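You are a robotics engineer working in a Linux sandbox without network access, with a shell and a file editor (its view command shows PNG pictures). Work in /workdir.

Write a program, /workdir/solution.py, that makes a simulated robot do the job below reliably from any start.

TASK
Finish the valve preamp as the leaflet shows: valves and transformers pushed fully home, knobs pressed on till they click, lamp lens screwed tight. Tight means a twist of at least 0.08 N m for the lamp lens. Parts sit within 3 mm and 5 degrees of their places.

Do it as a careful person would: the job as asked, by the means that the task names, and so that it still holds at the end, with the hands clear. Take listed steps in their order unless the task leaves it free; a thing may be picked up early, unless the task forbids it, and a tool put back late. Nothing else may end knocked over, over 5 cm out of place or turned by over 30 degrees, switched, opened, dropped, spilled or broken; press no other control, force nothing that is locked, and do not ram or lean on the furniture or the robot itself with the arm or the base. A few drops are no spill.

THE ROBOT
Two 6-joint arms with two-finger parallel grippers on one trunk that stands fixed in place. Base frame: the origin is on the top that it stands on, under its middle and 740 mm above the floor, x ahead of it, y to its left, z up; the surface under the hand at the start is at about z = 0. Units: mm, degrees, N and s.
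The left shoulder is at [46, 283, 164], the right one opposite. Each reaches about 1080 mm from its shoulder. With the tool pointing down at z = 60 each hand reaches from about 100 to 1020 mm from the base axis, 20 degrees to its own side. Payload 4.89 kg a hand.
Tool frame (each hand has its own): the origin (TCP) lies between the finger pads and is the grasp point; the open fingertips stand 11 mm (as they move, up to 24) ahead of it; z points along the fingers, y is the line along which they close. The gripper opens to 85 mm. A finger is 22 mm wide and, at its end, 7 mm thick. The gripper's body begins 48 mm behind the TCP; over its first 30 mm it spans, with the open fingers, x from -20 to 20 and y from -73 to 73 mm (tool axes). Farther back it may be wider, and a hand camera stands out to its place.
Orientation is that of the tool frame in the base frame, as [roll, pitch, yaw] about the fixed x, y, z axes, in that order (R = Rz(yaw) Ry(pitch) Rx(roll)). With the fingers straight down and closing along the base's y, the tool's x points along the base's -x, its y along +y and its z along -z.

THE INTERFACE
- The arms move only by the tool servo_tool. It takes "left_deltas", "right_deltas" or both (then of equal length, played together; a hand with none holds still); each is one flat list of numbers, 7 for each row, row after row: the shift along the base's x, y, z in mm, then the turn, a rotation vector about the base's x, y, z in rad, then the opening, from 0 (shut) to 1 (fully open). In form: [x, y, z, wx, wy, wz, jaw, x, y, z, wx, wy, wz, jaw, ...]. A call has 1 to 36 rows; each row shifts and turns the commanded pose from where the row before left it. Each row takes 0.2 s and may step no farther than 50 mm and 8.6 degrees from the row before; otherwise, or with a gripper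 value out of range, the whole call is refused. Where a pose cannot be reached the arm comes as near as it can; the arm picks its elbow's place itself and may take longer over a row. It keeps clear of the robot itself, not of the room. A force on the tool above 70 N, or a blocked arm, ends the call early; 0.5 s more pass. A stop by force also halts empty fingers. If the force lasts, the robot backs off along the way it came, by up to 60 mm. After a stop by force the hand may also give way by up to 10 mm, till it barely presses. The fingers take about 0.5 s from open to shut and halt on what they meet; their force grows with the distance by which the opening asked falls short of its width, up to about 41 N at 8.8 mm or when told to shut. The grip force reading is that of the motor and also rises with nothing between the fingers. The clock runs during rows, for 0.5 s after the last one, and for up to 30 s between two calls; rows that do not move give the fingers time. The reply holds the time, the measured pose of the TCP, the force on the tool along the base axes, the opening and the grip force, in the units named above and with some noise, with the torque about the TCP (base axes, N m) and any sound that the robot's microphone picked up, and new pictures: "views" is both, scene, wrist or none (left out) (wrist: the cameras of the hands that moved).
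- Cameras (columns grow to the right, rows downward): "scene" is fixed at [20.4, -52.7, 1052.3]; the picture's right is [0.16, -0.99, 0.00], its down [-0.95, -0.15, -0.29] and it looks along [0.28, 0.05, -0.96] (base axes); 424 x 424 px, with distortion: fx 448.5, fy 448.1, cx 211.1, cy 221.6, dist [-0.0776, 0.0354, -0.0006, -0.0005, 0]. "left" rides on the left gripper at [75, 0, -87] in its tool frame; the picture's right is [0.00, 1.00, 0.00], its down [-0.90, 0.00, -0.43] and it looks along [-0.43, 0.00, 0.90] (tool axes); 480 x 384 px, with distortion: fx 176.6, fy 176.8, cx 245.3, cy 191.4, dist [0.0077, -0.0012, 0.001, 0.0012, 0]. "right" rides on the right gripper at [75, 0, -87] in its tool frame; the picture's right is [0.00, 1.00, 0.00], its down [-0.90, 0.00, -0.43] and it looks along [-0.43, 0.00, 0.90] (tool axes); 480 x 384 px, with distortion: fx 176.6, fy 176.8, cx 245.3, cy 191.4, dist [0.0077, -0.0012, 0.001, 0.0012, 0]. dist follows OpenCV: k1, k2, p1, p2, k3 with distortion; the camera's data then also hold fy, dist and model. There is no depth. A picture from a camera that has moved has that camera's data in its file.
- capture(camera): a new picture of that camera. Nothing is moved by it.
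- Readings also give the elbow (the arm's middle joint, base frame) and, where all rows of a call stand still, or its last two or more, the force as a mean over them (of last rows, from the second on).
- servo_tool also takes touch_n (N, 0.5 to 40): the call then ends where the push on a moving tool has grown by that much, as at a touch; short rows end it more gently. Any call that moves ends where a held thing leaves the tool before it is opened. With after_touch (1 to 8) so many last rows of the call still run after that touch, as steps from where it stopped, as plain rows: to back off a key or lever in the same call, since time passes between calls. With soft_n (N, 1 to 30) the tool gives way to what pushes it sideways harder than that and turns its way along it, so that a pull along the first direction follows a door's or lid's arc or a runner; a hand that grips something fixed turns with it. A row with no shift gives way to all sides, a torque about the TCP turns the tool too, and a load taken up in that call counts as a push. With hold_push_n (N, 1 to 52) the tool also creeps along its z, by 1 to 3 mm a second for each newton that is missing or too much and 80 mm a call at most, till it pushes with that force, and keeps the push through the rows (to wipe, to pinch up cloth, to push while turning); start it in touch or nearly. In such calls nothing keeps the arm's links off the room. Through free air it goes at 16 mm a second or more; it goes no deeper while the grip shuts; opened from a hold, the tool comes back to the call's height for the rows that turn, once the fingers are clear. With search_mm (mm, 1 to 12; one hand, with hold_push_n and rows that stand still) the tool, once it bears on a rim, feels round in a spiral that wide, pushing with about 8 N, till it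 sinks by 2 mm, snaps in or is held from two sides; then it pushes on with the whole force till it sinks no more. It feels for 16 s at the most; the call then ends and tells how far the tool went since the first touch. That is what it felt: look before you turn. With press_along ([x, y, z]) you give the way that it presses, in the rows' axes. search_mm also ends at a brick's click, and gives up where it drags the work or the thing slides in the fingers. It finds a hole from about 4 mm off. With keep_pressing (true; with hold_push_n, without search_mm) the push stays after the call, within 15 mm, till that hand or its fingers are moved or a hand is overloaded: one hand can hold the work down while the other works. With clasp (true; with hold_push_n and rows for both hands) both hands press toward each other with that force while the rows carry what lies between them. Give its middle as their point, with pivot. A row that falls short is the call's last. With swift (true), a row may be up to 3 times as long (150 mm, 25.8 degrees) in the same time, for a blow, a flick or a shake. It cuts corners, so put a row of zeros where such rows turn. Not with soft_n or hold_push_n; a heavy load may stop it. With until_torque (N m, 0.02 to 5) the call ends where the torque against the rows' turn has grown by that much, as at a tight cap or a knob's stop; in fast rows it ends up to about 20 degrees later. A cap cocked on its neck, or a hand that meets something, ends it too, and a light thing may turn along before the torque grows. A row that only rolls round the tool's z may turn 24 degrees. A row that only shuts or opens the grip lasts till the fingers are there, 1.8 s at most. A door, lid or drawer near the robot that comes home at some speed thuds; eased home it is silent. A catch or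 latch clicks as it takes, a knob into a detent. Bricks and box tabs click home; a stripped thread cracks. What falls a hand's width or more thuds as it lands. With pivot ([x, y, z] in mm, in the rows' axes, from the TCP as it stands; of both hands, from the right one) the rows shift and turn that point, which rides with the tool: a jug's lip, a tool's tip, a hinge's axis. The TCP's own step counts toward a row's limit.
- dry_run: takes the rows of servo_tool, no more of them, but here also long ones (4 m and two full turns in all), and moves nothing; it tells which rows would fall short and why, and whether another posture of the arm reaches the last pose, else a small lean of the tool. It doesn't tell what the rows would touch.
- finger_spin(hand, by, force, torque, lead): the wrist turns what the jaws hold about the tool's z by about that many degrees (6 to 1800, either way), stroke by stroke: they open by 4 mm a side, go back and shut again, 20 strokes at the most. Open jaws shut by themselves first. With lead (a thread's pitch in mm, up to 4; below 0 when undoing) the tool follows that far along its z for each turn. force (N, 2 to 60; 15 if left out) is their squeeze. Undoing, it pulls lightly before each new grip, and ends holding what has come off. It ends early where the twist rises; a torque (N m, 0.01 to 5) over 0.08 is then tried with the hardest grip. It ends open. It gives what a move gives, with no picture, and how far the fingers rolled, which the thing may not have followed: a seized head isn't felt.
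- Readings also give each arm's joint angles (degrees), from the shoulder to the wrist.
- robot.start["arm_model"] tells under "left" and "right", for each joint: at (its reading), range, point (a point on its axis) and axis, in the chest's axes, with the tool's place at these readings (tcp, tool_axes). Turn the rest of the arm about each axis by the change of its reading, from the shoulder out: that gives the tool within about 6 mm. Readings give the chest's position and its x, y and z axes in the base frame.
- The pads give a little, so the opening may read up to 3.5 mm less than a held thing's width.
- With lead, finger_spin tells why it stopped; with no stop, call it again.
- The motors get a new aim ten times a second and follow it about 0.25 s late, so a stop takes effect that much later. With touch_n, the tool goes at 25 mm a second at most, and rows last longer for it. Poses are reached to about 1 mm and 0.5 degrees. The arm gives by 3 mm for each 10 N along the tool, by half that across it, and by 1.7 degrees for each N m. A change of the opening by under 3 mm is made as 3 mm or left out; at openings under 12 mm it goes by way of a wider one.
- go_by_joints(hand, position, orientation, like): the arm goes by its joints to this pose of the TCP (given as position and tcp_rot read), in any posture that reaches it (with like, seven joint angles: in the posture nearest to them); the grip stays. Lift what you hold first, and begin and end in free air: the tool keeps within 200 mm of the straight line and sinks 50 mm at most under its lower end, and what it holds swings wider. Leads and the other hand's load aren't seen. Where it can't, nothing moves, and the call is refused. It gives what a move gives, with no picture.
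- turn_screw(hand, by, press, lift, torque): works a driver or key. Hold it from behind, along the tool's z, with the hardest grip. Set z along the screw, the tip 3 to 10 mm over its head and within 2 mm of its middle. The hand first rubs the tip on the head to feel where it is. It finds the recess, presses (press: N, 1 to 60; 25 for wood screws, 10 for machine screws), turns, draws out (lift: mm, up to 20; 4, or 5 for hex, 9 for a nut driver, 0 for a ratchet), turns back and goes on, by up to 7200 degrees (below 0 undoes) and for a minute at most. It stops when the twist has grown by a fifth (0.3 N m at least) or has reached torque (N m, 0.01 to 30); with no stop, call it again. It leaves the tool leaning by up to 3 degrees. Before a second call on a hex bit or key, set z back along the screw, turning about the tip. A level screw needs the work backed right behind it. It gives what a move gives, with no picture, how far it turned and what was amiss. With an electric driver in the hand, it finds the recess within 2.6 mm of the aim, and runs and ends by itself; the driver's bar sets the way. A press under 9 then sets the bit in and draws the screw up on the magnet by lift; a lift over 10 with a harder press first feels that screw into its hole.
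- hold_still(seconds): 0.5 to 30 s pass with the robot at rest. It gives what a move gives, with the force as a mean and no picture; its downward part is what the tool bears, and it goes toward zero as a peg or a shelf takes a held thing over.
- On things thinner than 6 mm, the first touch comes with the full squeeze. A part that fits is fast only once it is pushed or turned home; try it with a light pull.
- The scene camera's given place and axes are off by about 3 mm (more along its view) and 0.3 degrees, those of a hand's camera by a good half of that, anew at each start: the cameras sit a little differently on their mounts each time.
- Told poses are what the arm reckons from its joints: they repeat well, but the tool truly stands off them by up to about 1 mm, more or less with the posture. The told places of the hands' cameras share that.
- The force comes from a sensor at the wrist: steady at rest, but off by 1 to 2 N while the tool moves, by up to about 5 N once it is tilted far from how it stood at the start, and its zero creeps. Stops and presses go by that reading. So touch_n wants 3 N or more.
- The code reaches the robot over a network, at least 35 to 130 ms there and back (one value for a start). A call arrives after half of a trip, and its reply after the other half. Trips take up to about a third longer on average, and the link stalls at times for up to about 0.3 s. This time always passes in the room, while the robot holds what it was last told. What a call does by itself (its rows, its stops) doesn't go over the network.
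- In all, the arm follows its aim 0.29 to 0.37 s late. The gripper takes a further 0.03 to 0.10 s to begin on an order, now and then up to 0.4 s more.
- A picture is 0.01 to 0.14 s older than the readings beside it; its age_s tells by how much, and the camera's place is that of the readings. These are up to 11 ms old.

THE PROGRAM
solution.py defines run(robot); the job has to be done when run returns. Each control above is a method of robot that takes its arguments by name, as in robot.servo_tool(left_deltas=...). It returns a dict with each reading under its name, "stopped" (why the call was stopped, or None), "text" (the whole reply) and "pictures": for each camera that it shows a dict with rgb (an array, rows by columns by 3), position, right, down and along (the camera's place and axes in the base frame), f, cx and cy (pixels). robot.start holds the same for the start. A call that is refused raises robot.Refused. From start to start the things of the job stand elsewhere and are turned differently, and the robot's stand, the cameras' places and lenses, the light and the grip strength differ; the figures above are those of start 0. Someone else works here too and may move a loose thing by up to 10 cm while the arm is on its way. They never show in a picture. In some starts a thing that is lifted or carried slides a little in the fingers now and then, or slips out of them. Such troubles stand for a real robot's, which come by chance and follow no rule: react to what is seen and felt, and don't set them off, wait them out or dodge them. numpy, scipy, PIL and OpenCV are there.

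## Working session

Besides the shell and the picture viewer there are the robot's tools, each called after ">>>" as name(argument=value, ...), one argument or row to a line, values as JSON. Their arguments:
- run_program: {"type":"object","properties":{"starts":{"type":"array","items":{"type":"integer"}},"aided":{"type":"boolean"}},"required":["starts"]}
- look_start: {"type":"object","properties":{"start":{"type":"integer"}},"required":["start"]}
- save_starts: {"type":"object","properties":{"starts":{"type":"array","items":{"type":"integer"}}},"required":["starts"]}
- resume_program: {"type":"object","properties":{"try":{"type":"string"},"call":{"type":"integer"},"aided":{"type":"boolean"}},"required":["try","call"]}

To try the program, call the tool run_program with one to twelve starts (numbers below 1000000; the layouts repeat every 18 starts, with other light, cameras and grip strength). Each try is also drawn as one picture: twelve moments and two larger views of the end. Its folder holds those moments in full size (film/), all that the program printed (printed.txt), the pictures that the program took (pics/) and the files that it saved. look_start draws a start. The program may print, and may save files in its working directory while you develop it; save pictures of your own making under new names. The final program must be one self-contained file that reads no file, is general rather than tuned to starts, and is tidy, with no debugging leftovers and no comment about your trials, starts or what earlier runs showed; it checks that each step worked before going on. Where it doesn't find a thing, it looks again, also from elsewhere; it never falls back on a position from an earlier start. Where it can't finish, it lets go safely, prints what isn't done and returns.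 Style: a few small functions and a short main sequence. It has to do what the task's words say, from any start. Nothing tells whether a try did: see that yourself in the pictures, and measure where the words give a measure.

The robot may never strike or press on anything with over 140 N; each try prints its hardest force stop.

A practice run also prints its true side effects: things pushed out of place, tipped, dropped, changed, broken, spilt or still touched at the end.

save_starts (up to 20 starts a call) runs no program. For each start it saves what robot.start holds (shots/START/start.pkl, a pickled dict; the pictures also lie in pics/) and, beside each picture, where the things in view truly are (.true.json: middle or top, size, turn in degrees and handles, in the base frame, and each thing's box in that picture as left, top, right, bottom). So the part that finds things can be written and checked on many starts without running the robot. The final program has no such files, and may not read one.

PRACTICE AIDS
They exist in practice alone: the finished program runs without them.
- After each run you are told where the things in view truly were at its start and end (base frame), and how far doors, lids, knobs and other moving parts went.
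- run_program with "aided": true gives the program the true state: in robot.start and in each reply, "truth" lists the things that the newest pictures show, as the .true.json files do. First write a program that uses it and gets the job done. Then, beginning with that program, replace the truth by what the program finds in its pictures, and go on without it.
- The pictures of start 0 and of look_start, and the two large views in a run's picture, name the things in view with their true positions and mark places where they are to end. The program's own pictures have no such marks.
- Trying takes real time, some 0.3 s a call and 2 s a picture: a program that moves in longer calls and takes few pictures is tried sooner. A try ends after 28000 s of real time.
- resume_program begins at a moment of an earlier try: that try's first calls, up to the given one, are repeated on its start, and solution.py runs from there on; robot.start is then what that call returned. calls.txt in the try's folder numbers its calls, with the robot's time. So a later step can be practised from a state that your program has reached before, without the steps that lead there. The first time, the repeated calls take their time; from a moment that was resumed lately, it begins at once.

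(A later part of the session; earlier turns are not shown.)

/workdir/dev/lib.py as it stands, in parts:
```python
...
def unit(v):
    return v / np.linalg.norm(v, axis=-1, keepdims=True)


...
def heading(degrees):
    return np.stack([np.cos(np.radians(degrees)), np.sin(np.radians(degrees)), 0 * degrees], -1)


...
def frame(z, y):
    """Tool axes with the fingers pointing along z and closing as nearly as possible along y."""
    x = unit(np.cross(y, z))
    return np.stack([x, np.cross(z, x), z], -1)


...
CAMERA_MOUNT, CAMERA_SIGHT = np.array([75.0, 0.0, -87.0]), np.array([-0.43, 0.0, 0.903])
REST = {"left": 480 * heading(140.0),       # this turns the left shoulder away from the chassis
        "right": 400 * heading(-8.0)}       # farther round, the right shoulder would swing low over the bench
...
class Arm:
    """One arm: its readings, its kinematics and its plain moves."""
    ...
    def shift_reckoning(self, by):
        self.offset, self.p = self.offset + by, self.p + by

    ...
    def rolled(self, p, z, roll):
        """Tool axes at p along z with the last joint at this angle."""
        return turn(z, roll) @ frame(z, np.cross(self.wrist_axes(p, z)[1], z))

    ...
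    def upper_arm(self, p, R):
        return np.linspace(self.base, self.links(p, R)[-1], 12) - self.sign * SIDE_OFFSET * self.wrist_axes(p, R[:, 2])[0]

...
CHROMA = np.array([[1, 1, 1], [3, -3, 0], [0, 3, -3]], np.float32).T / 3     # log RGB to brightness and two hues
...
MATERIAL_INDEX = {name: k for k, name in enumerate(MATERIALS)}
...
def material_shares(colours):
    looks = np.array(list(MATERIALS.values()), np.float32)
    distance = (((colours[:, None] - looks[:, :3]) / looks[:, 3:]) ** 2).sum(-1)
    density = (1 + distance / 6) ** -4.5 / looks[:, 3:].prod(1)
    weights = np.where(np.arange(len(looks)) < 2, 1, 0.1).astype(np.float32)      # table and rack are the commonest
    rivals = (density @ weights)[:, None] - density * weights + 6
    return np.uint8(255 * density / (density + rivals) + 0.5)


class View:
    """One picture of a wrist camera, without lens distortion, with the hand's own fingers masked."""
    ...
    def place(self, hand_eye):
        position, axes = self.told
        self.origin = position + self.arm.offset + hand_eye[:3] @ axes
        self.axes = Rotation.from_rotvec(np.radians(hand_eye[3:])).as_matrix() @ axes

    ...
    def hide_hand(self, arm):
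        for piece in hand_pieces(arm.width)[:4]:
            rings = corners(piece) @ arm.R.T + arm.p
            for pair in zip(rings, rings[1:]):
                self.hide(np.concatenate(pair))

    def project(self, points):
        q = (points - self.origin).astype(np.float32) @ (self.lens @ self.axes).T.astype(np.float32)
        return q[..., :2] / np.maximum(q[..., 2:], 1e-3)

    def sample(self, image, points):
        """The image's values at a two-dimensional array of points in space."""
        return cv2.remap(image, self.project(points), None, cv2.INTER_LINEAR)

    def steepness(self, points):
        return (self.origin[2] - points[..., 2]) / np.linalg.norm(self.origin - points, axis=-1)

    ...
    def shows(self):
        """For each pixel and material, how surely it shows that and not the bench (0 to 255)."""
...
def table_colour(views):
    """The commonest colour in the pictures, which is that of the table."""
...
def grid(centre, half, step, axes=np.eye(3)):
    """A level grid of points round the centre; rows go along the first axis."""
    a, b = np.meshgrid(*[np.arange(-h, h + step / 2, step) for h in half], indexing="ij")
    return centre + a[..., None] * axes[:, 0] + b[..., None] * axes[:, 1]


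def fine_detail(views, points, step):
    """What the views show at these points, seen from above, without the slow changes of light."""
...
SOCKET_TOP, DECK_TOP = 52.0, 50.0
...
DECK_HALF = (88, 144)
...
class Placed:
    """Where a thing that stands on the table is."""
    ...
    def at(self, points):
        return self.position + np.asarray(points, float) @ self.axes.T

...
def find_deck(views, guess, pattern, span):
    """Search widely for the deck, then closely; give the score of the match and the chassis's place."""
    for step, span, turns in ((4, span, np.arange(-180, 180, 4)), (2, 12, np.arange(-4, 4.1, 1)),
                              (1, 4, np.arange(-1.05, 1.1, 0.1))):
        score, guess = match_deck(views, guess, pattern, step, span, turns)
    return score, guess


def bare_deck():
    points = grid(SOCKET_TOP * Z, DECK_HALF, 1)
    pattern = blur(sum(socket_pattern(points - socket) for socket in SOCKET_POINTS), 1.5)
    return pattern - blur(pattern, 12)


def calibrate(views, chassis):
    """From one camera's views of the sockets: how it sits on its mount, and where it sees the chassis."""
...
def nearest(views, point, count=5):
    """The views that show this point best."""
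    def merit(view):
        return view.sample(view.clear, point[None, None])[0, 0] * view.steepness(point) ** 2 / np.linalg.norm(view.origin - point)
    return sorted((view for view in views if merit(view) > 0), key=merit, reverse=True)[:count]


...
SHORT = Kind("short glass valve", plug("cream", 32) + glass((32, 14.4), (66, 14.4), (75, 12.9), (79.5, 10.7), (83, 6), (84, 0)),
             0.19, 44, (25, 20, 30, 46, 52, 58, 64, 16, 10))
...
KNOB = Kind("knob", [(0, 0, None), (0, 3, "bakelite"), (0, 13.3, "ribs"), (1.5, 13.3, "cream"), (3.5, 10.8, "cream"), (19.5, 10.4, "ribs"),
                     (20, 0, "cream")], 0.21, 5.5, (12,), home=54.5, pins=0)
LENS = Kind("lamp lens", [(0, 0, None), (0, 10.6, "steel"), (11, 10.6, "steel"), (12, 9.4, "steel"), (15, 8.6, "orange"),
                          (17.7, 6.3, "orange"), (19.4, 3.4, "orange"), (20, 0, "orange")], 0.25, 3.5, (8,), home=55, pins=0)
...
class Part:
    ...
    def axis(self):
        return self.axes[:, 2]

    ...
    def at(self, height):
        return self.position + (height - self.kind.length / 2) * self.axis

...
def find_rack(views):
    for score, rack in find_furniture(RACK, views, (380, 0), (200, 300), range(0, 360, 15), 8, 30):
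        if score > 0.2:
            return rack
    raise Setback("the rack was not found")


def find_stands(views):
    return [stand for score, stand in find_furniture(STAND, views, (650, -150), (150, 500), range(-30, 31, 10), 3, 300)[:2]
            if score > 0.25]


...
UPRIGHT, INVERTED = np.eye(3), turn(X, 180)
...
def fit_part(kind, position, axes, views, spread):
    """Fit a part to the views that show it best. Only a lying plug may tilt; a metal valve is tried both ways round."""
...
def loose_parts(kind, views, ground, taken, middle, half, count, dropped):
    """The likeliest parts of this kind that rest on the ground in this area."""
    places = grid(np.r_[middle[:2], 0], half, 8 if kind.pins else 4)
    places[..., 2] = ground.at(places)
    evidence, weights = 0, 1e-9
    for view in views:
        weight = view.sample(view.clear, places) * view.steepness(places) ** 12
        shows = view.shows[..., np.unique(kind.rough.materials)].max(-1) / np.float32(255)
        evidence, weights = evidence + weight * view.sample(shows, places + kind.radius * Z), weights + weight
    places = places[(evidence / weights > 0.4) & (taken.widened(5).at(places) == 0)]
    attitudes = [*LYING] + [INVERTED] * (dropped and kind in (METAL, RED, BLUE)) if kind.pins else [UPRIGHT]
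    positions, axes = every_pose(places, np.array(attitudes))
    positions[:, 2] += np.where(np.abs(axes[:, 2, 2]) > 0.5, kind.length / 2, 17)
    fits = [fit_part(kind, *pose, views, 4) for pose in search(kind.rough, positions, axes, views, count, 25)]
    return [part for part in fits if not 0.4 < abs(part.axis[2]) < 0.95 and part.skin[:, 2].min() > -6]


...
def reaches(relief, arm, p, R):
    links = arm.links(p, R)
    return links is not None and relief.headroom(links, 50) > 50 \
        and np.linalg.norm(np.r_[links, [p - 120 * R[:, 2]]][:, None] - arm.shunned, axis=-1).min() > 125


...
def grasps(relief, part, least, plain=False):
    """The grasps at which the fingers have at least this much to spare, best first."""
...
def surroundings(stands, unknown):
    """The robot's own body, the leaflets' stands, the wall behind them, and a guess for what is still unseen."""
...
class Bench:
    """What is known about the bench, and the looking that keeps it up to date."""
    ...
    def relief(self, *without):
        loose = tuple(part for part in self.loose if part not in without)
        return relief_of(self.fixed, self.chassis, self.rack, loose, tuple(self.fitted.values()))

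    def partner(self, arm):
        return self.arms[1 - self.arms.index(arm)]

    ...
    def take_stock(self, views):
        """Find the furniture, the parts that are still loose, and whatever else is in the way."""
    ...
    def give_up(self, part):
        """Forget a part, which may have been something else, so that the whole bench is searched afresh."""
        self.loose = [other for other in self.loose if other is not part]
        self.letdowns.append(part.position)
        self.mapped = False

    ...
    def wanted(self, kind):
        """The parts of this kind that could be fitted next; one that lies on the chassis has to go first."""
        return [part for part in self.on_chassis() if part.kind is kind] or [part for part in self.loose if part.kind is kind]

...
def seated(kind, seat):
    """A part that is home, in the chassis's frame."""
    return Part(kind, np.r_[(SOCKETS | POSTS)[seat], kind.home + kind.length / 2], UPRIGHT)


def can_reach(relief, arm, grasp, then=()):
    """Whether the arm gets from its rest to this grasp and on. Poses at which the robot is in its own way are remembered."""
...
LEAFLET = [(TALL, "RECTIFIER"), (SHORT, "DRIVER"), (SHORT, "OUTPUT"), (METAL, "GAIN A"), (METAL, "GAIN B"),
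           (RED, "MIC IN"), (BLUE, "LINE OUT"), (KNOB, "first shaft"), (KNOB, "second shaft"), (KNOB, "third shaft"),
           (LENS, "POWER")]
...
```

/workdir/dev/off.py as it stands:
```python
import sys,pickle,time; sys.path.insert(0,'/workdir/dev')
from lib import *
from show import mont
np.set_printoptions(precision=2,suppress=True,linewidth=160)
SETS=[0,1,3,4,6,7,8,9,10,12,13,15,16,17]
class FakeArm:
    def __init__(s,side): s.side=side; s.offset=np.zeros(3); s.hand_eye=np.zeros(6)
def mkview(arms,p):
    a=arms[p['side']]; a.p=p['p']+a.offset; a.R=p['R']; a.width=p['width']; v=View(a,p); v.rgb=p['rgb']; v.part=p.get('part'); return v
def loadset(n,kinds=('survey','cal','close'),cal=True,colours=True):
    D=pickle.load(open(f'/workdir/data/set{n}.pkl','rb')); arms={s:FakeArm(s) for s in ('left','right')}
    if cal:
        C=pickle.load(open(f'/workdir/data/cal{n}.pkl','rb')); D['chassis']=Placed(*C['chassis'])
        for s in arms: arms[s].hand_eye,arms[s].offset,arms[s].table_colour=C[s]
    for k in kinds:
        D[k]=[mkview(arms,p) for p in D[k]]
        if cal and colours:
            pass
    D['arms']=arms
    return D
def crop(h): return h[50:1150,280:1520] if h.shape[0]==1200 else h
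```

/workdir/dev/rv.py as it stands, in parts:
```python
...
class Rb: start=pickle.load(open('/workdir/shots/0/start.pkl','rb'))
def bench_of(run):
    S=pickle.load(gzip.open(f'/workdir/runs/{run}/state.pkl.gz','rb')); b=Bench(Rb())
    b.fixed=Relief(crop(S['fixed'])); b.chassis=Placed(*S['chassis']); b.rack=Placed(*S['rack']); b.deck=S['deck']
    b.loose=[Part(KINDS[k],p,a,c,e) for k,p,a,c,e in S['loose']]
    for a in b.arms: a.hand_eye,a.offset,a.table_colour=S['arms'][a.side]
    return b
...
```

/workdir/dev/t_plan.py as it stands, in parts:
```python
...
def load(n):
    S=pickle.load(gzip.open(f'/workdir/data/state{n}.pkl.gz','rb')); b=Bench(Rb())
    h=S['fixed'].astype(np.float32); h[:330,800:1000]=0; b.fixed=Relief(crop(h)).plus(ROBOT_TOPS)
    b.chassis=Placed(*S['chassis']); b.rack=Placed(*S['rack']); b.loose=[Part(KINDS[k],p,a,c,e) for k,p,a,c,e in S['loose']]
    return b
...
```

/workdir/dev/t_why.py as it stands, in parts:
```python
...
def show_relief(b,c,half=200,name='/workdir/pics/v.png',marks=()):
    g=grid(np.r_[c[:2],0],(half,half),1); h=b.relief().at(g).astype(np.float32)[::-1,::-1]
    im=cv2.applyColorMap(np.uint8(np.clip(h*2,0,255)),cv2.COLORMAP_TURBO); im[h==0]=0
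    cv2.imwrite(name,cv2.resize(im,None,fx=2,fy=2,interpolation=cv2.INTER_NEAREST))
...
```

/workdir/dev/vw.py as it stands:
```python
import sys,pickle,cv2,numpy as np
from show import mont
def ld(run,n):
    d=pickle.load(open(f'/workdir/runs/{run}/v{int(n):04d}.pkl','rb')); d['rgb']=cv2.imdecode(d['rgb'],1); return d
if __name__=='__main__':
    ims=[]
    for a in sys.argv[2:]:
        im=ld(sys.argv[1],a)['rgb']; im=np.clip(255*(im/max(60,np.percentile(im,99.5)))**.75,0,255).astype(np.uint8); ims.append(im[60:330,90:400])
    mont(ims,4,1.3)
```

```bash
cd /workdir; grep -h -i "short by\|fell short\|falls short" runs/0[234]*/log.txt | cut -c1-330 | head -20; grep -B3 -A12 "fell short" runs/041_start98/log.txt | cut -c1-300 | head -30; python - <<'E'
import json
for n in (299,302,305):
    d=json.load(open(f'/workdir/runs/042_start117/pics/{n}_left.json')); print(n,d['position'],d['along'],d['right'])
E
uptime; nproc
```

```text
 162  308 !!! SETBACK the right arm fell short
 108  163   dry r right hand would fall short: row 11, 12, 13, 14, 15 (row 11: the arm would meet the other arm; short by 4.0 mm
 109  163   dry r right hand would fall short: row 9, 10, 11, 12 (row 9: the arm would meet the other arm; short by 6.0 mm and 7
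 158  292 !!! SETBACK the right arm fell short
 300  624 !!! SETBACK the right arm fell short
 372  750   dry r right hand would fall short: row 11, 12, 13, 14, 15, 16 (row 11: the arm would meet the other arm; short by 17
 378  750   dry r right hand would fall short: row 13, 14, 15, 16, 17, 18 (row 13: the arm would meet the other arm; short by 25
 390  778   dry r right hand would fall short: row 11, 12, 13, 14, 15 (row 11: the arm would meet the other arm; short by 11.0 m
 391  778   dry r right hand would fall short: row 11, 12, 13, 14, 15 (row 11: the arm would meet the other arm; short by 10.0 m
 392  778   dry r right hand would fall short: row 11, 12, 13, 14, 15 (row 11: the arm would meet the other arm; short by 8.0 mm
 393  778   dry r right hand would fall short: row 11, 12, 13, 14, 15 (row 11: the arm would meet the other arm; short by 57.0 m
 394  778   dry r right hand would fall short: row 11, 12, 13, 14, 15 (row 11: the arm would meet the other arm; short by 11.0 m
 395  778   dry r right hand would fall short: row 11, 12, 13, 14, 15 (row 11: the arm would meet the other arm; short by 58.0 m
 396  778   dry r right hand would fall short: row 11, 12, 13, 14, 15 (row 11: the arm would meet the other arm; short by 54.0 m
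 397  778   dry r right hand would fall short: row 12, 13, 14, 15 (row 12: the arm would meet the other arm; short by 62.0 mm an
 398  778   dry r right hand would fall short: row 11, 12, 13, 14, 15 (row 11: the arm would meet the other arm; short by 10.0 m
 399  778   dry r right hand would fall short: row 10, 11, 12, 13, 14, 15 (row 10: the arm would meet the other arm; short by 11
 400  778   dry r right hand would fall short: row 11, 12, 13, 14, 15 (row 11: the arm would meet the other arm; short by 53.0 m
 401  778   dry r right hand would fall short: row 12, 13, 14, 15 (row 12: the arm would meet the other arm; short by 60.0 mm an
 402  778   dry r right hand would fall short: row 11, 12, 13, 14, 15 (row 11: the arm would meet the other arm; short by 8.0 mm
 140  288 WAY l tall (629 -187 19) ax(0.42 -0.90 0.13) c0.62 e0.44 room5 lean25 at62 open56 fin r
 150  313  last look (-0.6 -0.1 -0.0) c0.55 e0.37 err(-1.1 -0.3 -1.0) tilt84
 153  320  take l w 42.8 of 42.4 miss (-0.3 1.4 0.2) F (0.0 2.7 0.1) held (-8.5 0.0 12.5) (0.97 0.00 0.26)
 165  347 !!! SETBACK the right arm fell short 
 165  347 RECOVER
 171  371    l (200.0 -16.4 35.9) F (0.7 -0.7 2.2) w 42.8 P foot 20.8 stopped in row 21 (left hand): touch
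 173  373  put down tall (201 -20 20) ax(-0.50 0.87 -0.00) c0.62 e0.44
 173  373 ===== tall glass valve RECTIFIER real 484 dry 0 MB 322 cpu 57
 190  406 inspect r tall (201 -26 19) ax(-0.47 0.88 0.10) c0.57 e0.50 moved (0.1 -5.2 -1.8) err(-1.2 0.4 -1.3) tilt84
 194  419 WAY r tall (201 -26 19) ax(-0.47 0.88 0.10) c0.57 e0.50 room8 lean5 at66 open56 fin l
 203  435  last look (0.2 -0.1 -0.0) c0.48 e0.41 err(-1.2 0.4 -1.3) tilt84
 206  441  take r w 42.0 of 42.4 miss (-0.6 0.1 0.1) F (0.4 0.2 0.7) held (10.5 -0.0 14.4) (-1.00 -0.00 0.00)
 220  479  take l w 42.4 of 42.4 miss (0.3 0.1 1.2) F (0.4 1.9 2.8) held (0.2 0.0 23.3) (0.00 0.00 -1.00)
 228  496  chassis 1 score 0.58 ('(1.0 -1.1 0.0)', 'gap 1.6')
 231  505  seat l roll 81 w 42.0 err(-2.6 -1.8 0.6) tilt6
 265  612 !!! SETBACK the tall glass valve did not find its seat (15.8 15.8 14.8 15.7 14.8 15.5 15.5 15.4 15.9 15.7 15.8 15.6 15.6 15.7 14.8 15.3 15.4 15.7 15.7 15.9 15.4 15.5 15.8 15.2 15.8 15.3 15.4 15.6 15.7 15.5 15.6)
299 [59.2, -42.9, 186.2] [0.1265, -0.4109, -0.9029] [0.9581, 0.2863, 0.0039]
302 [192.4, 23.8, 185.8] [0.2633, -0.3467, -0.9003] [0.802, 0.5974, 0.0045]
305 [190.1, -109.1, 186.0] [-0.4004, -0.1437, -0.9049] [0.3463, -0.9382, -0.0043]
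 09:18:07 up 19:36,  0 users,  load average: 0.12, 0.04, 0.03
2
```

```bash
cd /workdir; python - <<'E'
from PIL import Image
import glob,json
fs=sorted(glob.glob('runs/042_start116/pics/*.png'),key=lambda f:int(f.split('/')[-1].split('_')[0]))
sel=[f for f in fs if 763<=int(f.split('/')[-1].split('_')[0])<=796]
sel=['runs/042_start116/pics/%s.png'%n for n in ('646_left','663_left','676_right','707_right','763_left','772_left','775_left','778_left','781_left','784_left','787_left','790_left')]
W=Image.new('RGB',(4*480,3*312))
for i,f in enumerate(sel):
    W.paste(Image.open(f).crop((0,0,480,312)),(i%4*480,i//4*312)); print(f[-14:],[round(x) for x in json.load(open(f[:-3]+'json'))['position']])
W.save('pics/v.png')
E
awk '$1>=575 && $1<=730' runs/042_start116/calls.txt | awk '{printf "%s:%s%s ", $1,$2,substr($4,1,1)}'
```

```text
s/646_left.png [154, 14, 188]
s/663_left.png [144, 42, 164]
/676_right.png [554, -370, 377]
/707_right.png [110, -229, 378]
s/763_left.png [609, 294, 358]
s/772_left.png [445, 14, 358]
s/775_left.png [445, 154, 358]
s/778_left.png [444, 294, 358]
s/781_left.png [305, 295, 358]
s/784_left.png [305, 155, 359]
s/787_left.png [305, 15, 359]
s/790_left.png [165, 14, 357]
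575:1296.6s 576:1299.0s 577:1300.0s 578:1300.2d 579:1306.5s 580:1306.8d 581:1306.9d 582:1307.2d 583:1308.6s 584:1309.8s 585:1309.9d 586:1317.8s 587:1324.3s 588:1324.4c 589:1324.5d 590:1327.7s 591:1327.8c 592:1327.8d 593:1332.4s 594:1332.5c 595:1334.5d 596:1342.5s 597:1350.2s 598:1350.7d 599:1351.8s 600:1353.0s 601:1353.1d 602:1361.0s 603:1368.4s 604:1369.7s 605:1371.1s 606:1372.4s 607:1372.5c 608:1376.1s 609:1377.3s 610:1378.4s 611:1380.8s 612:1381.0d 613:1388.9s 614:1396.4s 615:1396.5d 616:1404.5s 617:1406.2s 618:1407.6s 619:1408.7s 620:1408.8c 621:1408.9d 622:1411.8s 623:1412.1c 624:1412.2d 625:1415.1s 626:1415.4c 627:1415.5d 628:1420.8s 629:1420.9c 630:1421.0d 631:1424.0s 632:1424.0c 633:1424.1d 634:1427.1s 635:1427.2c 636:1427.3d 637:1430.2s 638:1430.3c 639:1430.4d 640:1433.3s 641:1433.4c 642:1433.5d 643:1436.4s 644:1436.5c 645:1436.6d 646:1439.6s 647:1439.6c 648:1439.7d 649:1442.7s 650:1442.8c 651:1442.8d 652:1445.8s 653:1445.9c 654:1446.0d 655:1450.9s 656:1451.0d 657:1457.3s 658:1457.4d 659:1465.3s 660:1466.6s 661:1466.7d 662:1474.7s 663:1476.0s 664:1476.1c 665:1476.2d 666:1479.1s 667:1479.2c 668:1479.3d 669:1482.2s 670:1482.3c 671:1482.5d 672:1487.8s 673:1487.9c 674:1488.0d 675:1490.9s 676:1491.0c 677:1491.1d 678:1494.0s 679:1494.1c 680:1494.2d 681:1497.1s 682:1497.2c 683:1497.3d 684:1500.3s 685:1500.3c 686:1500.4d 687:1503.4s 688:1503.5c 689:1503.5d 690:1506.5s 691:1506.6c 692:1506.7d 693:1509.6s 694:1509.7c 695:1509.8d 696:1512.5s 697:1512.6c 698:1512.7d 699:1517.6s 700:1517.8d 701:1525.7s 702:1531.9s 703:1533.4s 704:1534.5s 705:1534.6c 706:1534.7d 707:1537.6s 708:1537.7c 709:1537.8d 710:1540.8s 711:1540.8c 712:1540.9d 713:1546.3s 714:1546.4c 715:1546.5d 716:1549.4s 717:1549.5c 718:1549.6d 719:1552.5s 720:1552.6c 721:1552.7d 722:1555.6s 723:1555.7c 724:1555.8d 725:1558.8s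 726:1558.8c 727:1558.9d 728:1561.9s 729:1562.0c 730:1562.0d 
```

View /workdir/pics/v.png

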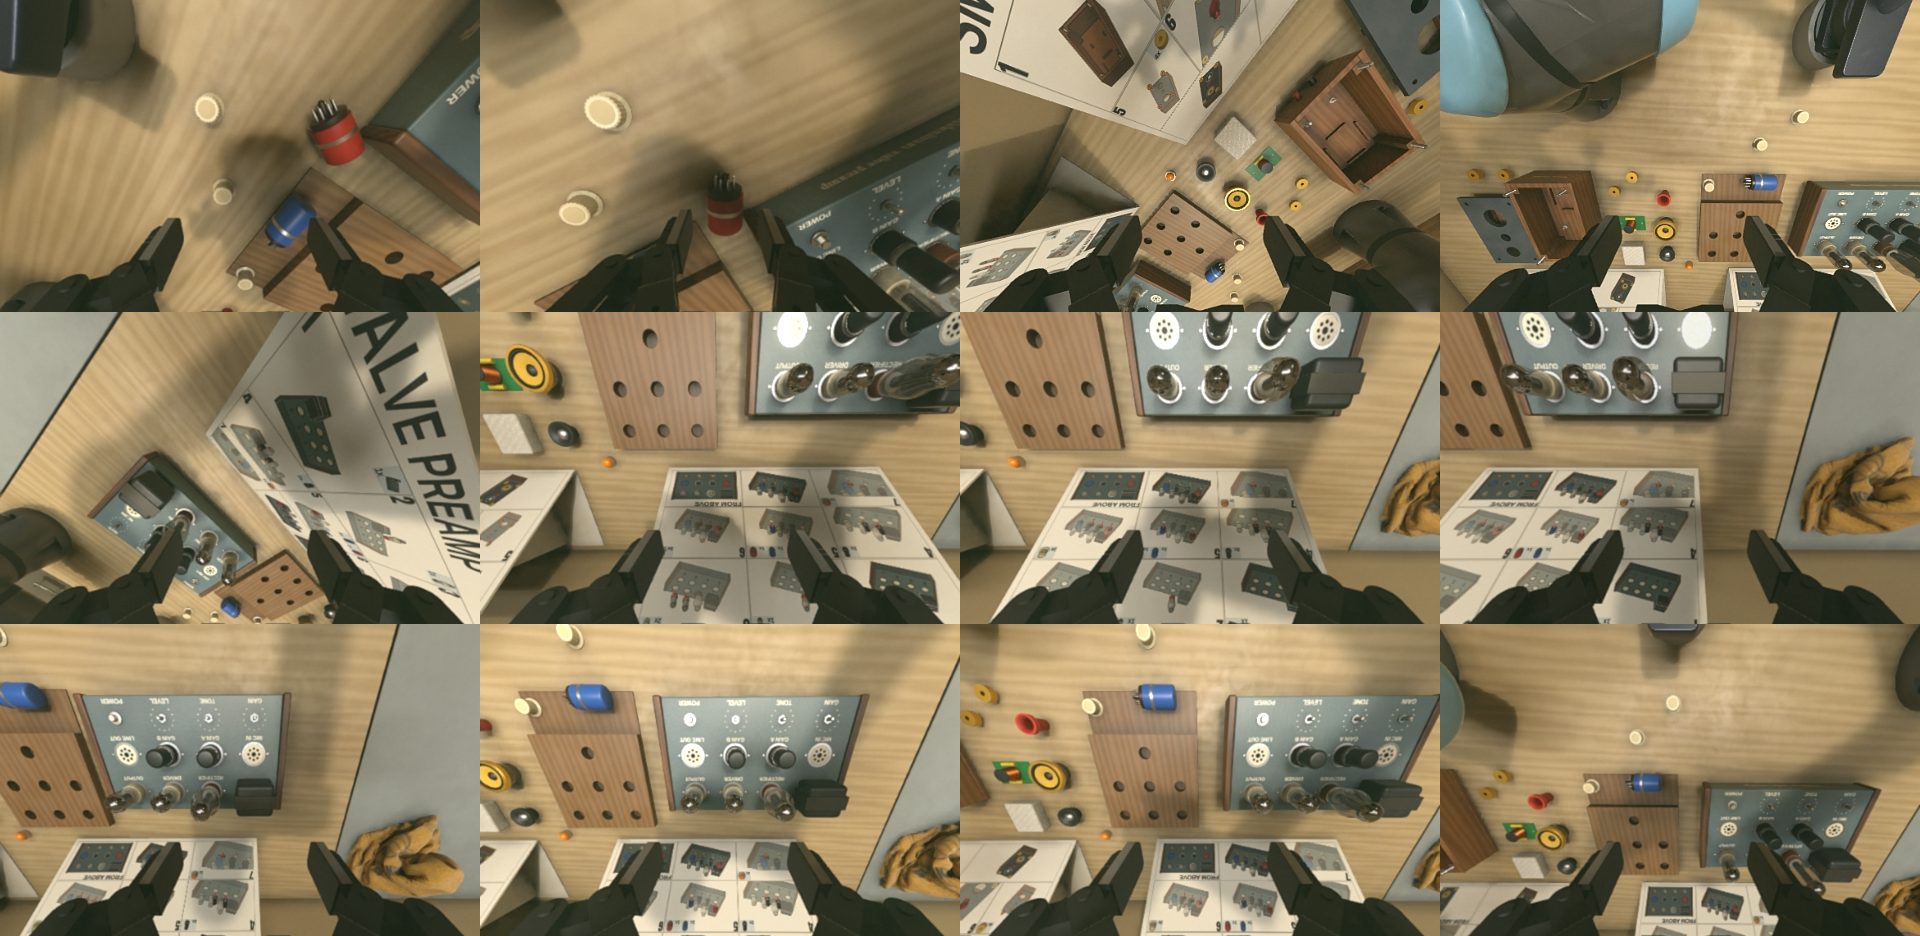

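```bash
cd /workdir; cat dev/t_first.py; python - <<'E'
import glob,json,numpy as np
for run in ('042_start110','042_start109'):
    fs=sorted(glob.glob(f'runs/{run}/pics/*.json'),key=lambda f:int(f.split('/')[-1].split('_')[0]))[3:]
    out=[];sw=0
    for f in fs:
        d=json.load(open(f)); p=np.array(d['position']); n=f.split('/')[-1][:-5]
        if p[2]>350 and abs(d['along'][2]+0.903)<0.02: sw+=1; continue
        if sw: out.append(f'[{sw} sweep]'); sw=0
        out.append(n[:n.index('_')+2]+'(%d %d %d)'%tuple(p))
    print(run,' '.join(out[12:]))
E
cat shots/2/*scene*.true.json 2>/dev/null | python -c "
import json,sys
for t in json.load(sys.stdin): print(t['name'],t.get('centre'))" | grep "knob\|lens"; grep "stock" runs/039_start74/log.txt | cut -c1-400
```

```text
from rv import *
run=sys.argv[1]; b=bench_of(run); V=first_sweep(b,run); b.loose=[]; c=Bench.candidates
def cc(s,kind,*a):
    r=c(s,kind,*a); print(kind.name,[(p.position.round().tolist(),p.axis.round(1).tolist(),round(p.colour,2),round(p.edge,2),round(p.score,2)) for p in r]); return r
Bench.candidates=cc; t=time.time(); b.take_stock(V); print(time.time()-t,[(p.kind.name,p.position.round()) for p in b.loose])
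print([(s.position,s.yaw) for s in find_stands(V)])
q=np.array([681,-195,16.]); ims=[]
for v in nearest(V,q,4):
    u,w=v.project(q).astype(int); im=cv2.undistort(v.rgb,v.lens,np.zeros(5)); im=np.pad(im,((60,60),(60,60),(0,0)))[w:w+120,u:u+120]; ims.append(im); print(v.origin,v.steepness(q))
mont(ims,4,2.5)
print(fit_part(METAL,q,LYING[2],V,4))
042_start110 143_r(244 83 249) 153_r(424 -126 232) 156_r(347 1 231) 159_r(493 -14 231) 173_r(416 29 246) 181_r(174 331 249) 214_r(30 -177 183) 217_r(167 -251 182) 221_r(127 -111 181) 235_r(150 -228 164) 262_l(137 225 252) 298_r(261 5 187) 301_r(134 85 187) 304_r(248 151 187) 317_r(259 94 165) 337_r(232 97 185) 340_r(344 0 186) 343_r(351 147 186) 355_r(238 60 163) 366_r(260 6 185) 370_r(133 85 185) 373_r(247 151 186) 386_l(104 67 164) 413_r(238 159 249) 447_r(90 -162 184) 450_r(248 -208 184) 458_r(154 -273 184) 473_r(121 -142 172) 501_l(148 267 221) 539_l(465 -118 184) 542_l(529 -259 215) 545_l(580 -29 304) 559_r(503 -112 174) 586_l(149 267 221) 624_l(186 48 189) 628_l(56 -22 189) 631_l(187 -85 189) 644_l(132 -98 161) 685_r(149 247 219) 719_l(244 -185 189) 722_l(365 -94 189) 725_l(384 -221 190) 740_r(404 -140 166) 752_r(259 -239 187) 755_r(234 -80 188) 758_r(348 -161 187) 771_r(260 -156 179) 789_r(116 -241 187) 792_r(93 -77 187) 805_r(28 -200 186) 819_r(55 -210 166) 846_l(148 268 222) 905_r(394 137 179) 908_r(407 -28 210) 913_r(560 129 300) 924_r(435 143 151) 931_r(224 335 220) 966_r(383 211 180) 969_r(413 46 209) 973_r(511 196 210) 984_r(405 167 167) 1002_r(117 -240 180) 1005_r(94 -77 179) 1019_r(28 -200 180) 1030_r(101 -85 151) 1037_r(223 335 220) [120 sweep] 1482_l(107 136 182) 1485_l(-19 99 181) 1488_l(124 20 182) 1502_l(58 144 153) 1509_l(148 266 222) 1512_l(204 266 252) 1516_l(398 306 291) 1520_l(280 161 252) 1550_r(253 -75 183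) 1553_r(137 16 184) 1556_r(279 56 184) 1568_r(218 75 155) 1575_r(224 334 220)
042_start109 150_r(477 -76 231) 153_r(394 51 231) 156_r(540 37 232) 170_r(465 80 248) 178_r(227 384 250) 210_r(239 145 183) 213_r(153 282 183) 217_r(126 146 182) 230_l(263 238 167) 257_r(283 210 250) [24 sweep] 376_r(238 135 181) 379_r(355 43 182) 382_r(356 188 182) 395_r(383 124 165) 407_l(271 194 186) 410_l(189 75 186) 413_l(324 56 186) 427_l(311 114 165) [24 sweep] 531_r(316 57 185) 534_r(192 141 185) 537_r(307 202 185) 549_r(191 88 151) 559_l(250 217 186) 562_l(212 61 186) 565_l(331 130 186) 579_l(154 162 164) 605_r(283 210 249) 637_l(102 237 183) 640_l(66 75 184) 653_l(12 203 183) 666_r(41 113 172) 694_l(200 295 219) 697_l(270 298 221) 701_l(403 201 291) 705_l(385 437 341) 742_l(502 -69 185) 745_l(580 -204 215) 748_l(606 29 305) 764_l(547 -163 173) [24 sweep] 881_l(202 0 184) 884_l(70 -65 184) 887_l(176 -144 184) 901_l(83 -61 169) 929_r(198 300 219) 956_r(377 -82 188) 960_r(428 -221 187) 963_r(518 -123 186) 975_r(509 -163 164) 1002_l(200 296 220) 1005_l(237 296 291) 1009_l(449 246 290) 1013_l(327 416 290) 1045_r(159 -248 187) 1048_r(110 -97 187) 1051_r(240 -164 187) 1062_r(225 -180 167) 1095_l(313 393 250) 1132_l(229 -22 181) 1140_l(155 -167 180) 1143_l(116 -35 180) 1157_l(180 -14 152) 1165_l(207 336 221) 1197_r(191 50 184) 1200_r(303 -47 183) 1203_r(334 81 183) 1215_r(206 66 155) 1222_r(207 342 219) 1254_l(436 142 181) 1257_l(453 302 210) 1261_l(552 163 181) 1274_l(540 265 153) 1281_l(313 378 221) 1314_r(226 -57 179) 1317_r(354 -157 180) 1320_r(339 -24 179) 1332_r(235 -133 153) 1349_r(200 -91 179) 1352_r(77 -11 178) 1355_r(195 55 179) 1367_r(160 55 150) 1374_r(275 387 219)
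 118  194 stock chassis (300.4 254.2 0.0) -0.1 rack (319.9 -46.3 0.0) off (0.5 -0.7 -0.3) 11 tal(415 -46 62); blu(326 -166 18); red(216 74 18); sho(111 -193 13); sho(309 75 16); met(166 -193 13); met(536 -163 13); lam(218 -0 14); kno(434 64 10); kno(430 142 10); kno(60 70 10)Traceback (most recent call last):
  File "<string>", line 3, in <module>
    for t in json.load(sys.stdin): print(t['name'],t.get('centre'))
             ~~~~~~~~~^^^^^^^^^^^
    return loads(fp.read(),
        cls=cls, object_hook=object_hook,
        parse_float=parse_float, parse_int=parse_int,
        parse_constant=parse_constant, object_pairs_hook=object_pairs_hook, **kw)
    return _default_decoder.decode(s)
           ~~~~~~~~~~~~~~~~~~~~~~~^^^
    obj, end = self.raw_decode(s, idx=_w(s, 0).end())
               ~~~~~~~~~~~~~~~^^^^^^^^^^^^^^^^^^^^^^^
    raise JSONDecodeError("Expecting value", s, err.value) from None
json.decoder.JSONDecodeError: Expecting value: line 1 column 1 (char 0)
```

```bash
cd /workdir; grep -A12 "===== knob" runs/039_start74/log.txt | grep "=====\|WAY\|inspect" | cut -c1-150; tail -12 runs/039_start74/dry.txt | cut -c1-170; python - <<'E'
import itertools
for run,a,b in (('042_start110',900,1400),('042_start109',225,350)):
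    L=[l.split() for l in open(f'runs/{run}/calls.txt')]
    s=''.join({'servo_tool':'s','dry_run':'d','capture':'C'}.get(l[3],'?') for l in L[a:b]); print(run,s.replace('dsC','.'))
E
cat > dev/t_110.py <<'E'
from rv import *
import lib
from t_why import show_relief
Arm.can_follow=lambda s,poses,then=(): True
b=bench_of('039_start74'); b.fitted={s:seated(kd,s) for kd,s in LEAFLET[:9]}
b.loose=[p for p in b.loose if p.kind is LENS or p.kind is KNOB and p.position[0]<100]
for a in b.arms: a.p,a.R=a.rest
k=b.loose[-1]; p0=k.position.copy(); print(p0,[a.base for a in b.arms])
for d in [(0,0),(-2,0),(0,-2),(-2,-2),(2,2),(-4,-4)]:
    k.position=p0+(*d,0); rel=b.relief(k); gs=grasps(rel,k,1)
    print(d,len(gs),[(a.side,sum(all(reaches(rel,a,p,g.R) for p in (g.p,g.before)) for g in gs),sum(can_reach(rel,a,g) for g in gs[:150])) for a in b.arms])
show_relief(b,p0,150)
E
cd dev; timeout 250 python t_110.py
```

```text
 803 1686 ===== knob first shaft real 1714 dry 19 MB 323 cpu 118
 843 1725 inspect r knob(434 65 10) ax(0.00 0.00 1.00) c0.65 e0.42 moved (0.0 0.2 0.0) err(0.3 -0.5 0.0) tilt0
 847 1738 WAY r knob(434 65 10) ax(0.00 0.00 1.00) c0.65 e0.42 room8 lean0 at30 open35 fin r
 885 1816 ===== knob second shaft real 1852 dry 41 MB 323 cpu 122
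 906 1858 inspect l knob(60 70 10) ax(0.00 0.00 1.00) c0.76 e0.41 moved (0.2 0.0 0.0) err(0.3 -1.3 0.0) tilt0
 910 1874 WAY l knob(60 70 10) ax(0.00 0.00 1.00) c0.76 e0.41 room8 lean0 at30 open35 fin l
 953 1954 ===== knob third shaft real 1995 dry 48 MB 323 cpu 126
 972 1990 inspect r knob(430 142 10) ax(0.00 0.00 1.00) c0.72 e0.39 moved (-0.4 -0.1 0.0) err(0.2 -0.7 0.0) tilt0
 975 1999 WAY r knob(430 142 10) ax(0.00 0.00 1.00) c0.72 e0.39 room5 lean15 at30 open35 carry
1009 2068 inspect r knob(101 159 10) ax(0.00 0.00 1.00) c0.74 e0.39 moved (0.1 -1.6 0.0) err(0.7 -1.2 0.0) tilt0
1012 2077 WAY r knob(101 159 10) ax(0.00 0.00 1.00) c0.74 e0.39 room8 lean0 at30 open35 fin r
1017 2088 ===== knob third shaft real 2117 dry 48 MB 323 cpu 132
1035 2122 inspect r knob(29 205 10) ax(0.00 0.00 1.00) c0.56 e0.40 moved (-72.1 46.7 -0.0) err(0.6 -0.5 0.0) tilt0
1051 2161 inspect l knob(28 205 10) ax(0.00 0.00 1.00) c0.79 e0.43 moved (-0.2 -0.4 0.0) err(0.4 -0.9 0.0) tilt0
1056 2181 WAY l knob(28 205 10) ax(0.00 0.00 1.00) c0.79 e0.43 room8 lean15 at30 open35 carry
1088 2258 inspect r knob(99 160 10) ax(-0.00 -0.00 1.00) c0.69 e0.37 moved (-0.6 0.2 -0.0) err(0.4 -0.2 0.1) tilt0
1091 2266 WAY r knob(99 160 10) ax(-0.00 -0.00 1.00) c0.69 e0.37 room8 lean0 at30 open35 fin r
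825 left hand would fall short: row 20, 21, 22, 23, 24, 25, 26, 27, 28, 29, 30, 31, 32 (row 20: the arm would meet the robot's body; short by 65.0 mm and 
826 left hand would fall short: row 20, 22, 23, 24, 25, 26, 27, 28, 29, 30, 31 (row 20: the arm would meet the robot's body; short by 61.0 mm and 0.0 degr
827 left hand would fall short: row 20, 22, 23, 24, 25, 26, 27, 28, 29, 30, 31 (row 20: the arm would meet the robot's body; short by 61.0 mm and 0.0 degr
828 left hand would fall short: row 20, 23, 25, 26, 27, 28, 29, 30, 31, 32 (row 20: the arm would meet the robot's body; short by 36.0 mm and 0.0 degrees;
829 left hand would fall short: row 20, 23, 25, 26, 27, 28, 29, 30, 31, 32 (row 20: the arm would meet the robot's body; short by 36.0 mm and 0.0 degrees;
890 left hand would fall short: row 31, 32 (row 31: the arm would meet the robot's body; short by 9.0 mm and 0.0 degrees; another posture of the arm reach
891 left hand would fall short: row 31, 32 (row 31: the arm would meet the robot's body; short by 9.0 mm and 0.0 degrees; another posture of the arm reach
928 left hand would fall short: row 30, 31 (row 30: the arm would meet the robot's body; short by 9.0 mm and 0.0 degrees; another posture of the arm reach
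929 left hand would fall short: row 24, 25 (row 24: the arm would meet the robot's body; short by 9.0 mm and 0.0 degrees; another posture of the arm reach
930 left hand would fall short: row 26, 27 (row 26: the arm would meet the robot's body; short by 9.0 mm and 0.0 degrees; another posture of the arm reach
931 left hand would fall short: row 29, 30 (row 29: the arm would meet the robot's body; short by 9.0 mm and 0.0 degrees; another posture of the arm reach
932 left hand would fall short: row 31, 32 (row 31: the arm would meet the robot's body; short by 9.0 mm and 0.0 degrees; another posture of the arm reach
042_start110 sC.dssCdsdssdssssCssssdsssssdsdss..dddddddddd.dsdssdssssCssss.dsssssssssssssssssssdssdddssssC...........dsdssssC...........dssdddssC...........dsdssC...........dssdddssC...........dsdssC...........dssdddssC...........dsdssC...........dssdddssC...........dsdssC..........ds
042_start109 ssssssssssssssssdsdddssssC...........dsdssssC...........dssddd...dsdssdssss
[60.1  69.66 10.  ] [array([  60.1, -420. ,  164. ]), array([ 60.1, 420. , 164. ])]
(0, 0) 232 [('right', 120, 76), ('left', 152, 110)]
(-2, 0) 226 [('right', 117, 76), ('left', 146, 105)]
(0, -2) 213 [('right', 111, 80), ('left', 141, 109)]
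(-2, -2) 211 [('right', 111, 75), ('left', 139, 104)]
(2, 2) 260 [('right', 126, 75), ('left', 164, 109)]
(-4, -4) 178 [('right', 95, 81), ('left', 115, 95)]
```

```bash
cd /workdir; cat > dev/rb.py <<'E'
from rv import *
import lib
Arm.can_follow=lambda s,poses,then=(): True
def pics(run): return sorted(glob.glob(f'/workdir/runs/{run}/pics/*.png'),key=lambda f:int(f.split('/')[-1].split('_')[0]))[3:]
def mk(b,f):
    d=json.load(open(f[:-3]+'json')); d['rgb']=np.array(Image.open(f).convert('RGB')); a=b.arms['left' in f.split('/')[-1]]; o=b.partner(a)
    al,dn=np.array(d['along']),np.array(d['down']); z=unit(0.903*al-0.43*dn); a.R=frame(z,np.array(d['right'])); a.p=d['position']-a.R@CAMERA_MOUNT+a.offset; a.width=85
    o.p,o.R=o.rest; v=View(a,d); v.hide_hand(o); v.rgb=d['rgb']; v.n=int(f.split('/')[-1].split('_')[0]); return v
def rebuild(run,basey):
    b=Bench(Rb())
    for a in b.arms:
        a.base=np.array([60.1,a.sign*basey,164.]); rest=np.r_[(a.base+REST[a.side])[:2],300]; a.rest=rest,a.rolled(rest,-Z,0)
    for a in b.arms: a.shunned=b.partner(a).upper_arm(*b.partner(a).rest)
    F=pics(run); views=[mk(b,f) for f in F[:24]]; cal=[mk(b,f) for f in F[24:36]]
    for arm in b.arms: arm.table_colour=table_colour([v for v in views if v.arm is arm])
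    s,b.chassis=find_deck(views,Placed(350*X,0),bare_deck(),400)
    b.fixed=surroundings(find_stands(views),120)
    b.arms[1].hand_eye,left=calibrate([v for v in cal if v.arm.side=='left'],b.chassis)
    close=[v for v in cal if v.arm.side=='right']; b.arms[0].hand_eye,b.chassis=calibrate(close,b.chassis)
    b.arms[1].shift_reckoning(b.chassis.position-left.position)
    b.deck=fine_detail(close,grid(b.chassis.at(DECK_TOP*Z),DECK_HALF,1,b.chassis.axes),1)
    for v in views: v.place(v.arm.hand_eye)
    return b,views,F
def loud(kinds):
    c=Bench.candidates
    def cc(s,kind,*a):
        r=c(s,kind,*a)
        if kind in kinds: print('  ',kind.name,[(p.position.round().tolist(),round(p.axis[2],1),round(p.colour,2),round(p.edge,2),round(p.score,2)) for p in r])
        return r
    Bench.candidates=cc
def show(b): print([(p.kind.name[:5],p.position.round().tolist()) for p in b.loose],b.mapped)
E
cat > dev/t_110b.py <<'E'
from rb import *
from t_why import show_relief
b,V,F=rebuild('042_start110',420); loud([KNOB]); b.take_stock(V); show(b)
show_relief(b,np.array([100,50,0]),150)
ns=[int(f.split('/')[-1].split('_')[0]) for f in F]; k=ns.index(1037)+1
b.fitted={s:seated(kd,s) for kd,s in LEAFLET[:9]}; b.astray={KNOB}
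for i in range(2):
    V=[mk(b,f) for f in F[k+24*i:k+24*i+24]]; b.take_stock(V); show(b)
    for a in b.arms: a.p,a.R=a.rest
    for p in b.wanted(KNOB): print(len(grasps(b.relief(p),p,1))); b.give_up(p)
E
cat > dev/t_109.py <<'E'
from rb import *
from t_why import show_relief
b,V,F=rebuild('042_start109',420); loud([SHORT]); b.take_stock(V); show(b)
for a in b.arms: a.p,a.R=a.rest
for p in b.wanted(SHORT): print(p.position,p.axis,len(grasps(b.relief(p),p,1)))
show_relief(b,np.array([300,120,0]),150,'/workdir/pics/v2.png')
E
cd dev; (timeout 280 python t_109.py > /tmp/a109.txt 2>&1 &) ; timeout 280 python t_110b.py; cat /tmp/a109.txt
```

```text
   knob [([434.0, 65.0, 10.0], np.float64(1.0), np.float64(0.49), np.float64(0.51), np.float64(0.38)), ([430.0, 143.0, 10.0], np.float64(1.0), np.float64(0.49), np.float64(0.44), np.float64(0.34)), ([444.0, -297.0, 10.0], np.float64(1.0), np.float64(0.35), np.float64(0.28), np.float64(0.19)), ([199.0, 364.0, 10.0], np.float64(1.0), np.float64(0.41), np.float64(0.18), np.float64(0.12)), ([188.0, 335.0, 10.0], np.float64(1.0), np.float64(0.4), np.float64(0.16), np.float64(0.11))]
[('tall ', [415.0, -45.0, 62.0]), ('blue ', [326.0, -165.0, 18.0]), ('red t', [216.0, 75.0, 18.0]), ('short', [111.0, -192.0, 13.0]), ('short', [309.0, 76.0, 17.0]), ('metal', [166.0, -193.0, 14.0]), ('metal', [536.0, -162.0, 13.0]), ('lamp ', [218.0, -0.0, 14.0]), ('knob', [434.0, 65.0, 10.0]), ('knob', [430.0, 143.0, 10.0])] False
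   knob [([-74.0, 239.0, 10.0], np.float64(-1.0), np.float64(0.22), np.float64(0.42), np.float64(0.23)), ([199.0, 355.0, 12.0], np.float64(-0.1), np.float64(0.31), np.float64(0.34), np.float64(0.21)), ([-51.0, 163.0, 13.0], np.float64(-0.1), np.float64(0.22), np.float64(0.28), np.float64(0.15)), ([-52.0, 165.0, 11.0], np.float64(-0.1), np.float64(0.23), np.float64(0.27), np.float64(0.15)), ([-42.0, 186.0, 16.0], np.float64(-0.1), np.float64(0.3), np.float64(0.24), np.float64(0.14))]
[('lamp ', [218.0, -0.0, 14.0]), ('knob', [-74.0, 239.0, 10.0])] True
168
   knob [([222.0, 430.0, 12.0], np.float64(-0.1), np.float64(0.14), np.float64(0.43), np.float64(0.2)), ([660.0, -51.0, 12.0], np.float64(-0.1), np.float64(0.55), np.float64(0.22), np.float64(0.17)), ([41.0, 130.0, 12.0], np.float64(-0.1), np.float64(0.32), np.float64(0.15), np.float64(0.1)), ([17.0, 193.0, 14.0], np.float64(-0.1), np.float64(0.14), np.float64(0.15), np.float64(0.07)), ([15.0, 96.0, 14.0], np.float64(-0.1), np.float64(0.18), np.float64(0.14), np.float64(0.07))]
[('lamp ', [218.0, -0.0, 14.0])] False
   short glass valve [([184.0, 205.0, 13.0], np.float64(-0.1), np.float64(0.63), np.float64(0.53), np.float64(0.44)), ([219.0, 220.0, 18.0], np.float64(0.2), np.float64(0.49), np.float64(0.41), np.float64(0.31)), ([246.0, 309.0, 46.0], np.float64(0.0), np.float64(0.41), np.float64(0.25), np.float64(0.18))]
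[('tall ', [464.0, 5.0, 62.0]), ('blue ', [158.0, -166.0, 17.0]), ('red t', [436.0, -139.0, 18.0]), ('short', [184.0, 205.0, 13.0]), ('metal', [79.0, 158.0, 14.0]), ('metal', [575.0, -105.0, 14.0]), ('lamp ', [299.0, -97.0, 10.0]), ('knob', [271.0, 28.0, 14.0]), ('knob', [338.0, 116.0, 10.0]), ('knob', [179.0, -83.0, 10.0])] False
[184.3  205.17  13.3 ] [-0.91 -0.4  -0.14] 355
```

```bash
cd /workdir; cat > dev/t_110c.py <<'E'
from rb import *
def probe(run,kind,q,axes):
    b,V,F=rebuild(run,420); b.rack=find_rack(V); ims=[]; q=np.array(q,float)
    ev=w=0
    for v in V:
        wt=v.sample(v.clear,q[None,None]*(1,1,0))[0,0]*v.steepness(q*(1,1,0))**12
        s=v.sample(v.shows[...,np.unique(kind.rough.materials)].max(-1)/np.float32(255),(q*(1,1,0)+kind.radius*Z)[None,None])[0,0]; ev+=wt*s; w+=wt
    print(run,'evidence',ev/w)
    for v in nearest(V,q,5):
        u,w=v.project(q).astype(int); im=np.pad(np.uint8(np.exp(v.log)-10),((40,40),(40,40),(0,0)))[w:w+80,u:u+80]; ims.append(im)
        sh=v.shows[...,np.unique(kind.rough.materials)].max(-1); ims.append(np.repeat(np.pad(sh,40)[w:w+80,u:u+80,None],3,2))
        col=(v.log@CHROMA-v.arm.table_colour)[w-1:w+2,u-1:u+2].mean((0,1))
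        print(v.n,v.origin.round(),v.steepness(q).round(2),col.round(2),[(m,v.shows[w,u,MATERIAL_INDEX[m]]) for m in ('cream','ribs','glass','table')])
    f=fit_part(kind,q,axes,V,2); print(f.position,f.colour,f.edge,f.score)
    return np.concatenate(ims,1)
r=[probe('042_start110',KNOB,(60,70,10),UPRIGHT),probe('042_start109',KNOB,(484,211,10),UPRIGHT),probe('042_start109',SHORT,(318,117,16),frame(heading(-20.),Z))]
Image.fromarray(np.concatenate(r)).resize((1600,480)).save('/workdir/pics/v.png')
E
cd dev; timeout 280 python t_110c.py | sed 's/np.uint8//g'
```

```text
042_start110 evidence 0.2929098290644575
96 [ 67. 130. 376.] 0.99 [ 0.36 -0.18 -0.1 ] [('cream', (58)), ('ribs', (7)), ('glass', (108)), ('table', (0))]
89 [146.  59. 376.] 0.97 [ 0.4  -0.18 -0.2 ] [('cream', (9)), ('ribs', (1)), ('glass', (43)), ('table', (0))]
92 [146. 199. 377.] 0.92 [ 0.34 -0.18 -0.05] [('cream', (82)), ('ribs', (14)), ('glass', (107)), ('table', (1))]
41 [144. -60. 380.] 0.92 [ 0.52 -0.14 -0.09] [('cream', (168)), ('ribs', (19)), ('glass', (110)), ('table', (2))]
48 [  63. -130.  379.] 0.88 [-0.05 -0.17 -0.32] [('cream', (1)), ('ribs', (1)), ('glass', (71)), ('table', (0))]
[60.11 70.26 10.  ] 0.3400659384963722 0.41441321372043566 0.2691899540980943
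042_start109 evidence 0.8821044601371
70 [424. 200. 378.] 0.99 [ 0.31 -0.03 -0.02] [('cream', (201)), ('ribs', (59)), ('glass', (7)), ('table', (123))]
59 [588. 202. 378.] 0.96 [ 0.31 -0.06 -0.07] [('cream', (243)), ('ribs', (40)), ('glass', (21)), ('table', (29))]
74 [424. 340. 378.] 0.93 [ 0.36 -0.04 -0.03] [('cream', (220)), ('ribs', (60)), ('glass', (9)), ('table', (97))]
67 [425.  60. 379.] 0.92 [-0.06 -0.06 -0.05] [('cream', (245)), ('ribs', (43)), ('glass', (14)), ('table', (26))]
56 [589. 341. 378.] 0.91 [ 0.37 -0.07 -0.09] [('cream', (245)), ('ribs', (18)), ('glass', (21)), ('table', (8))]
[483.31 211.13  10.  ] 0.7091892963942872 0.4048691093740192 0.3528738787784972
042_start109 evidence 0.7547156347668911
84 [284.  61. 379.] 0.98 [-0.48 -0.12 -0.18] [('cream', (11)), ('ribs', (3)), ('glass', (161)), ('table', (0))]
81 [285. 200. 379.] 0.97 [-0.27 -0.11 -0.21] [('cream', (17)), ('ribs', (3)), ('glass', (113)), ('table', (1))]
67 [425.  60. 379.] 0.95 [-0.46 -0.09 -0.12] [('cream', (206)), ('ribs', (12)), ('glass', (39)), ('table', (3))]
70 [424. 200. 378.] 0.94 [-0.38 -0.1  -0.13] [('cream', (139)), ('ribs', (12)), ('glass', (115)), ('table', (2))]
37 [284. -60. 377.] 0.89 [-0.56 -0.12 -0.15] [('cream', (10)), ('ribs', (5)), ('glass', (207)), ('table', (0))]
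[315.01 121.92  21.55] 0.38439356206423614 0.3426015706797046 0.23372210647306962
```

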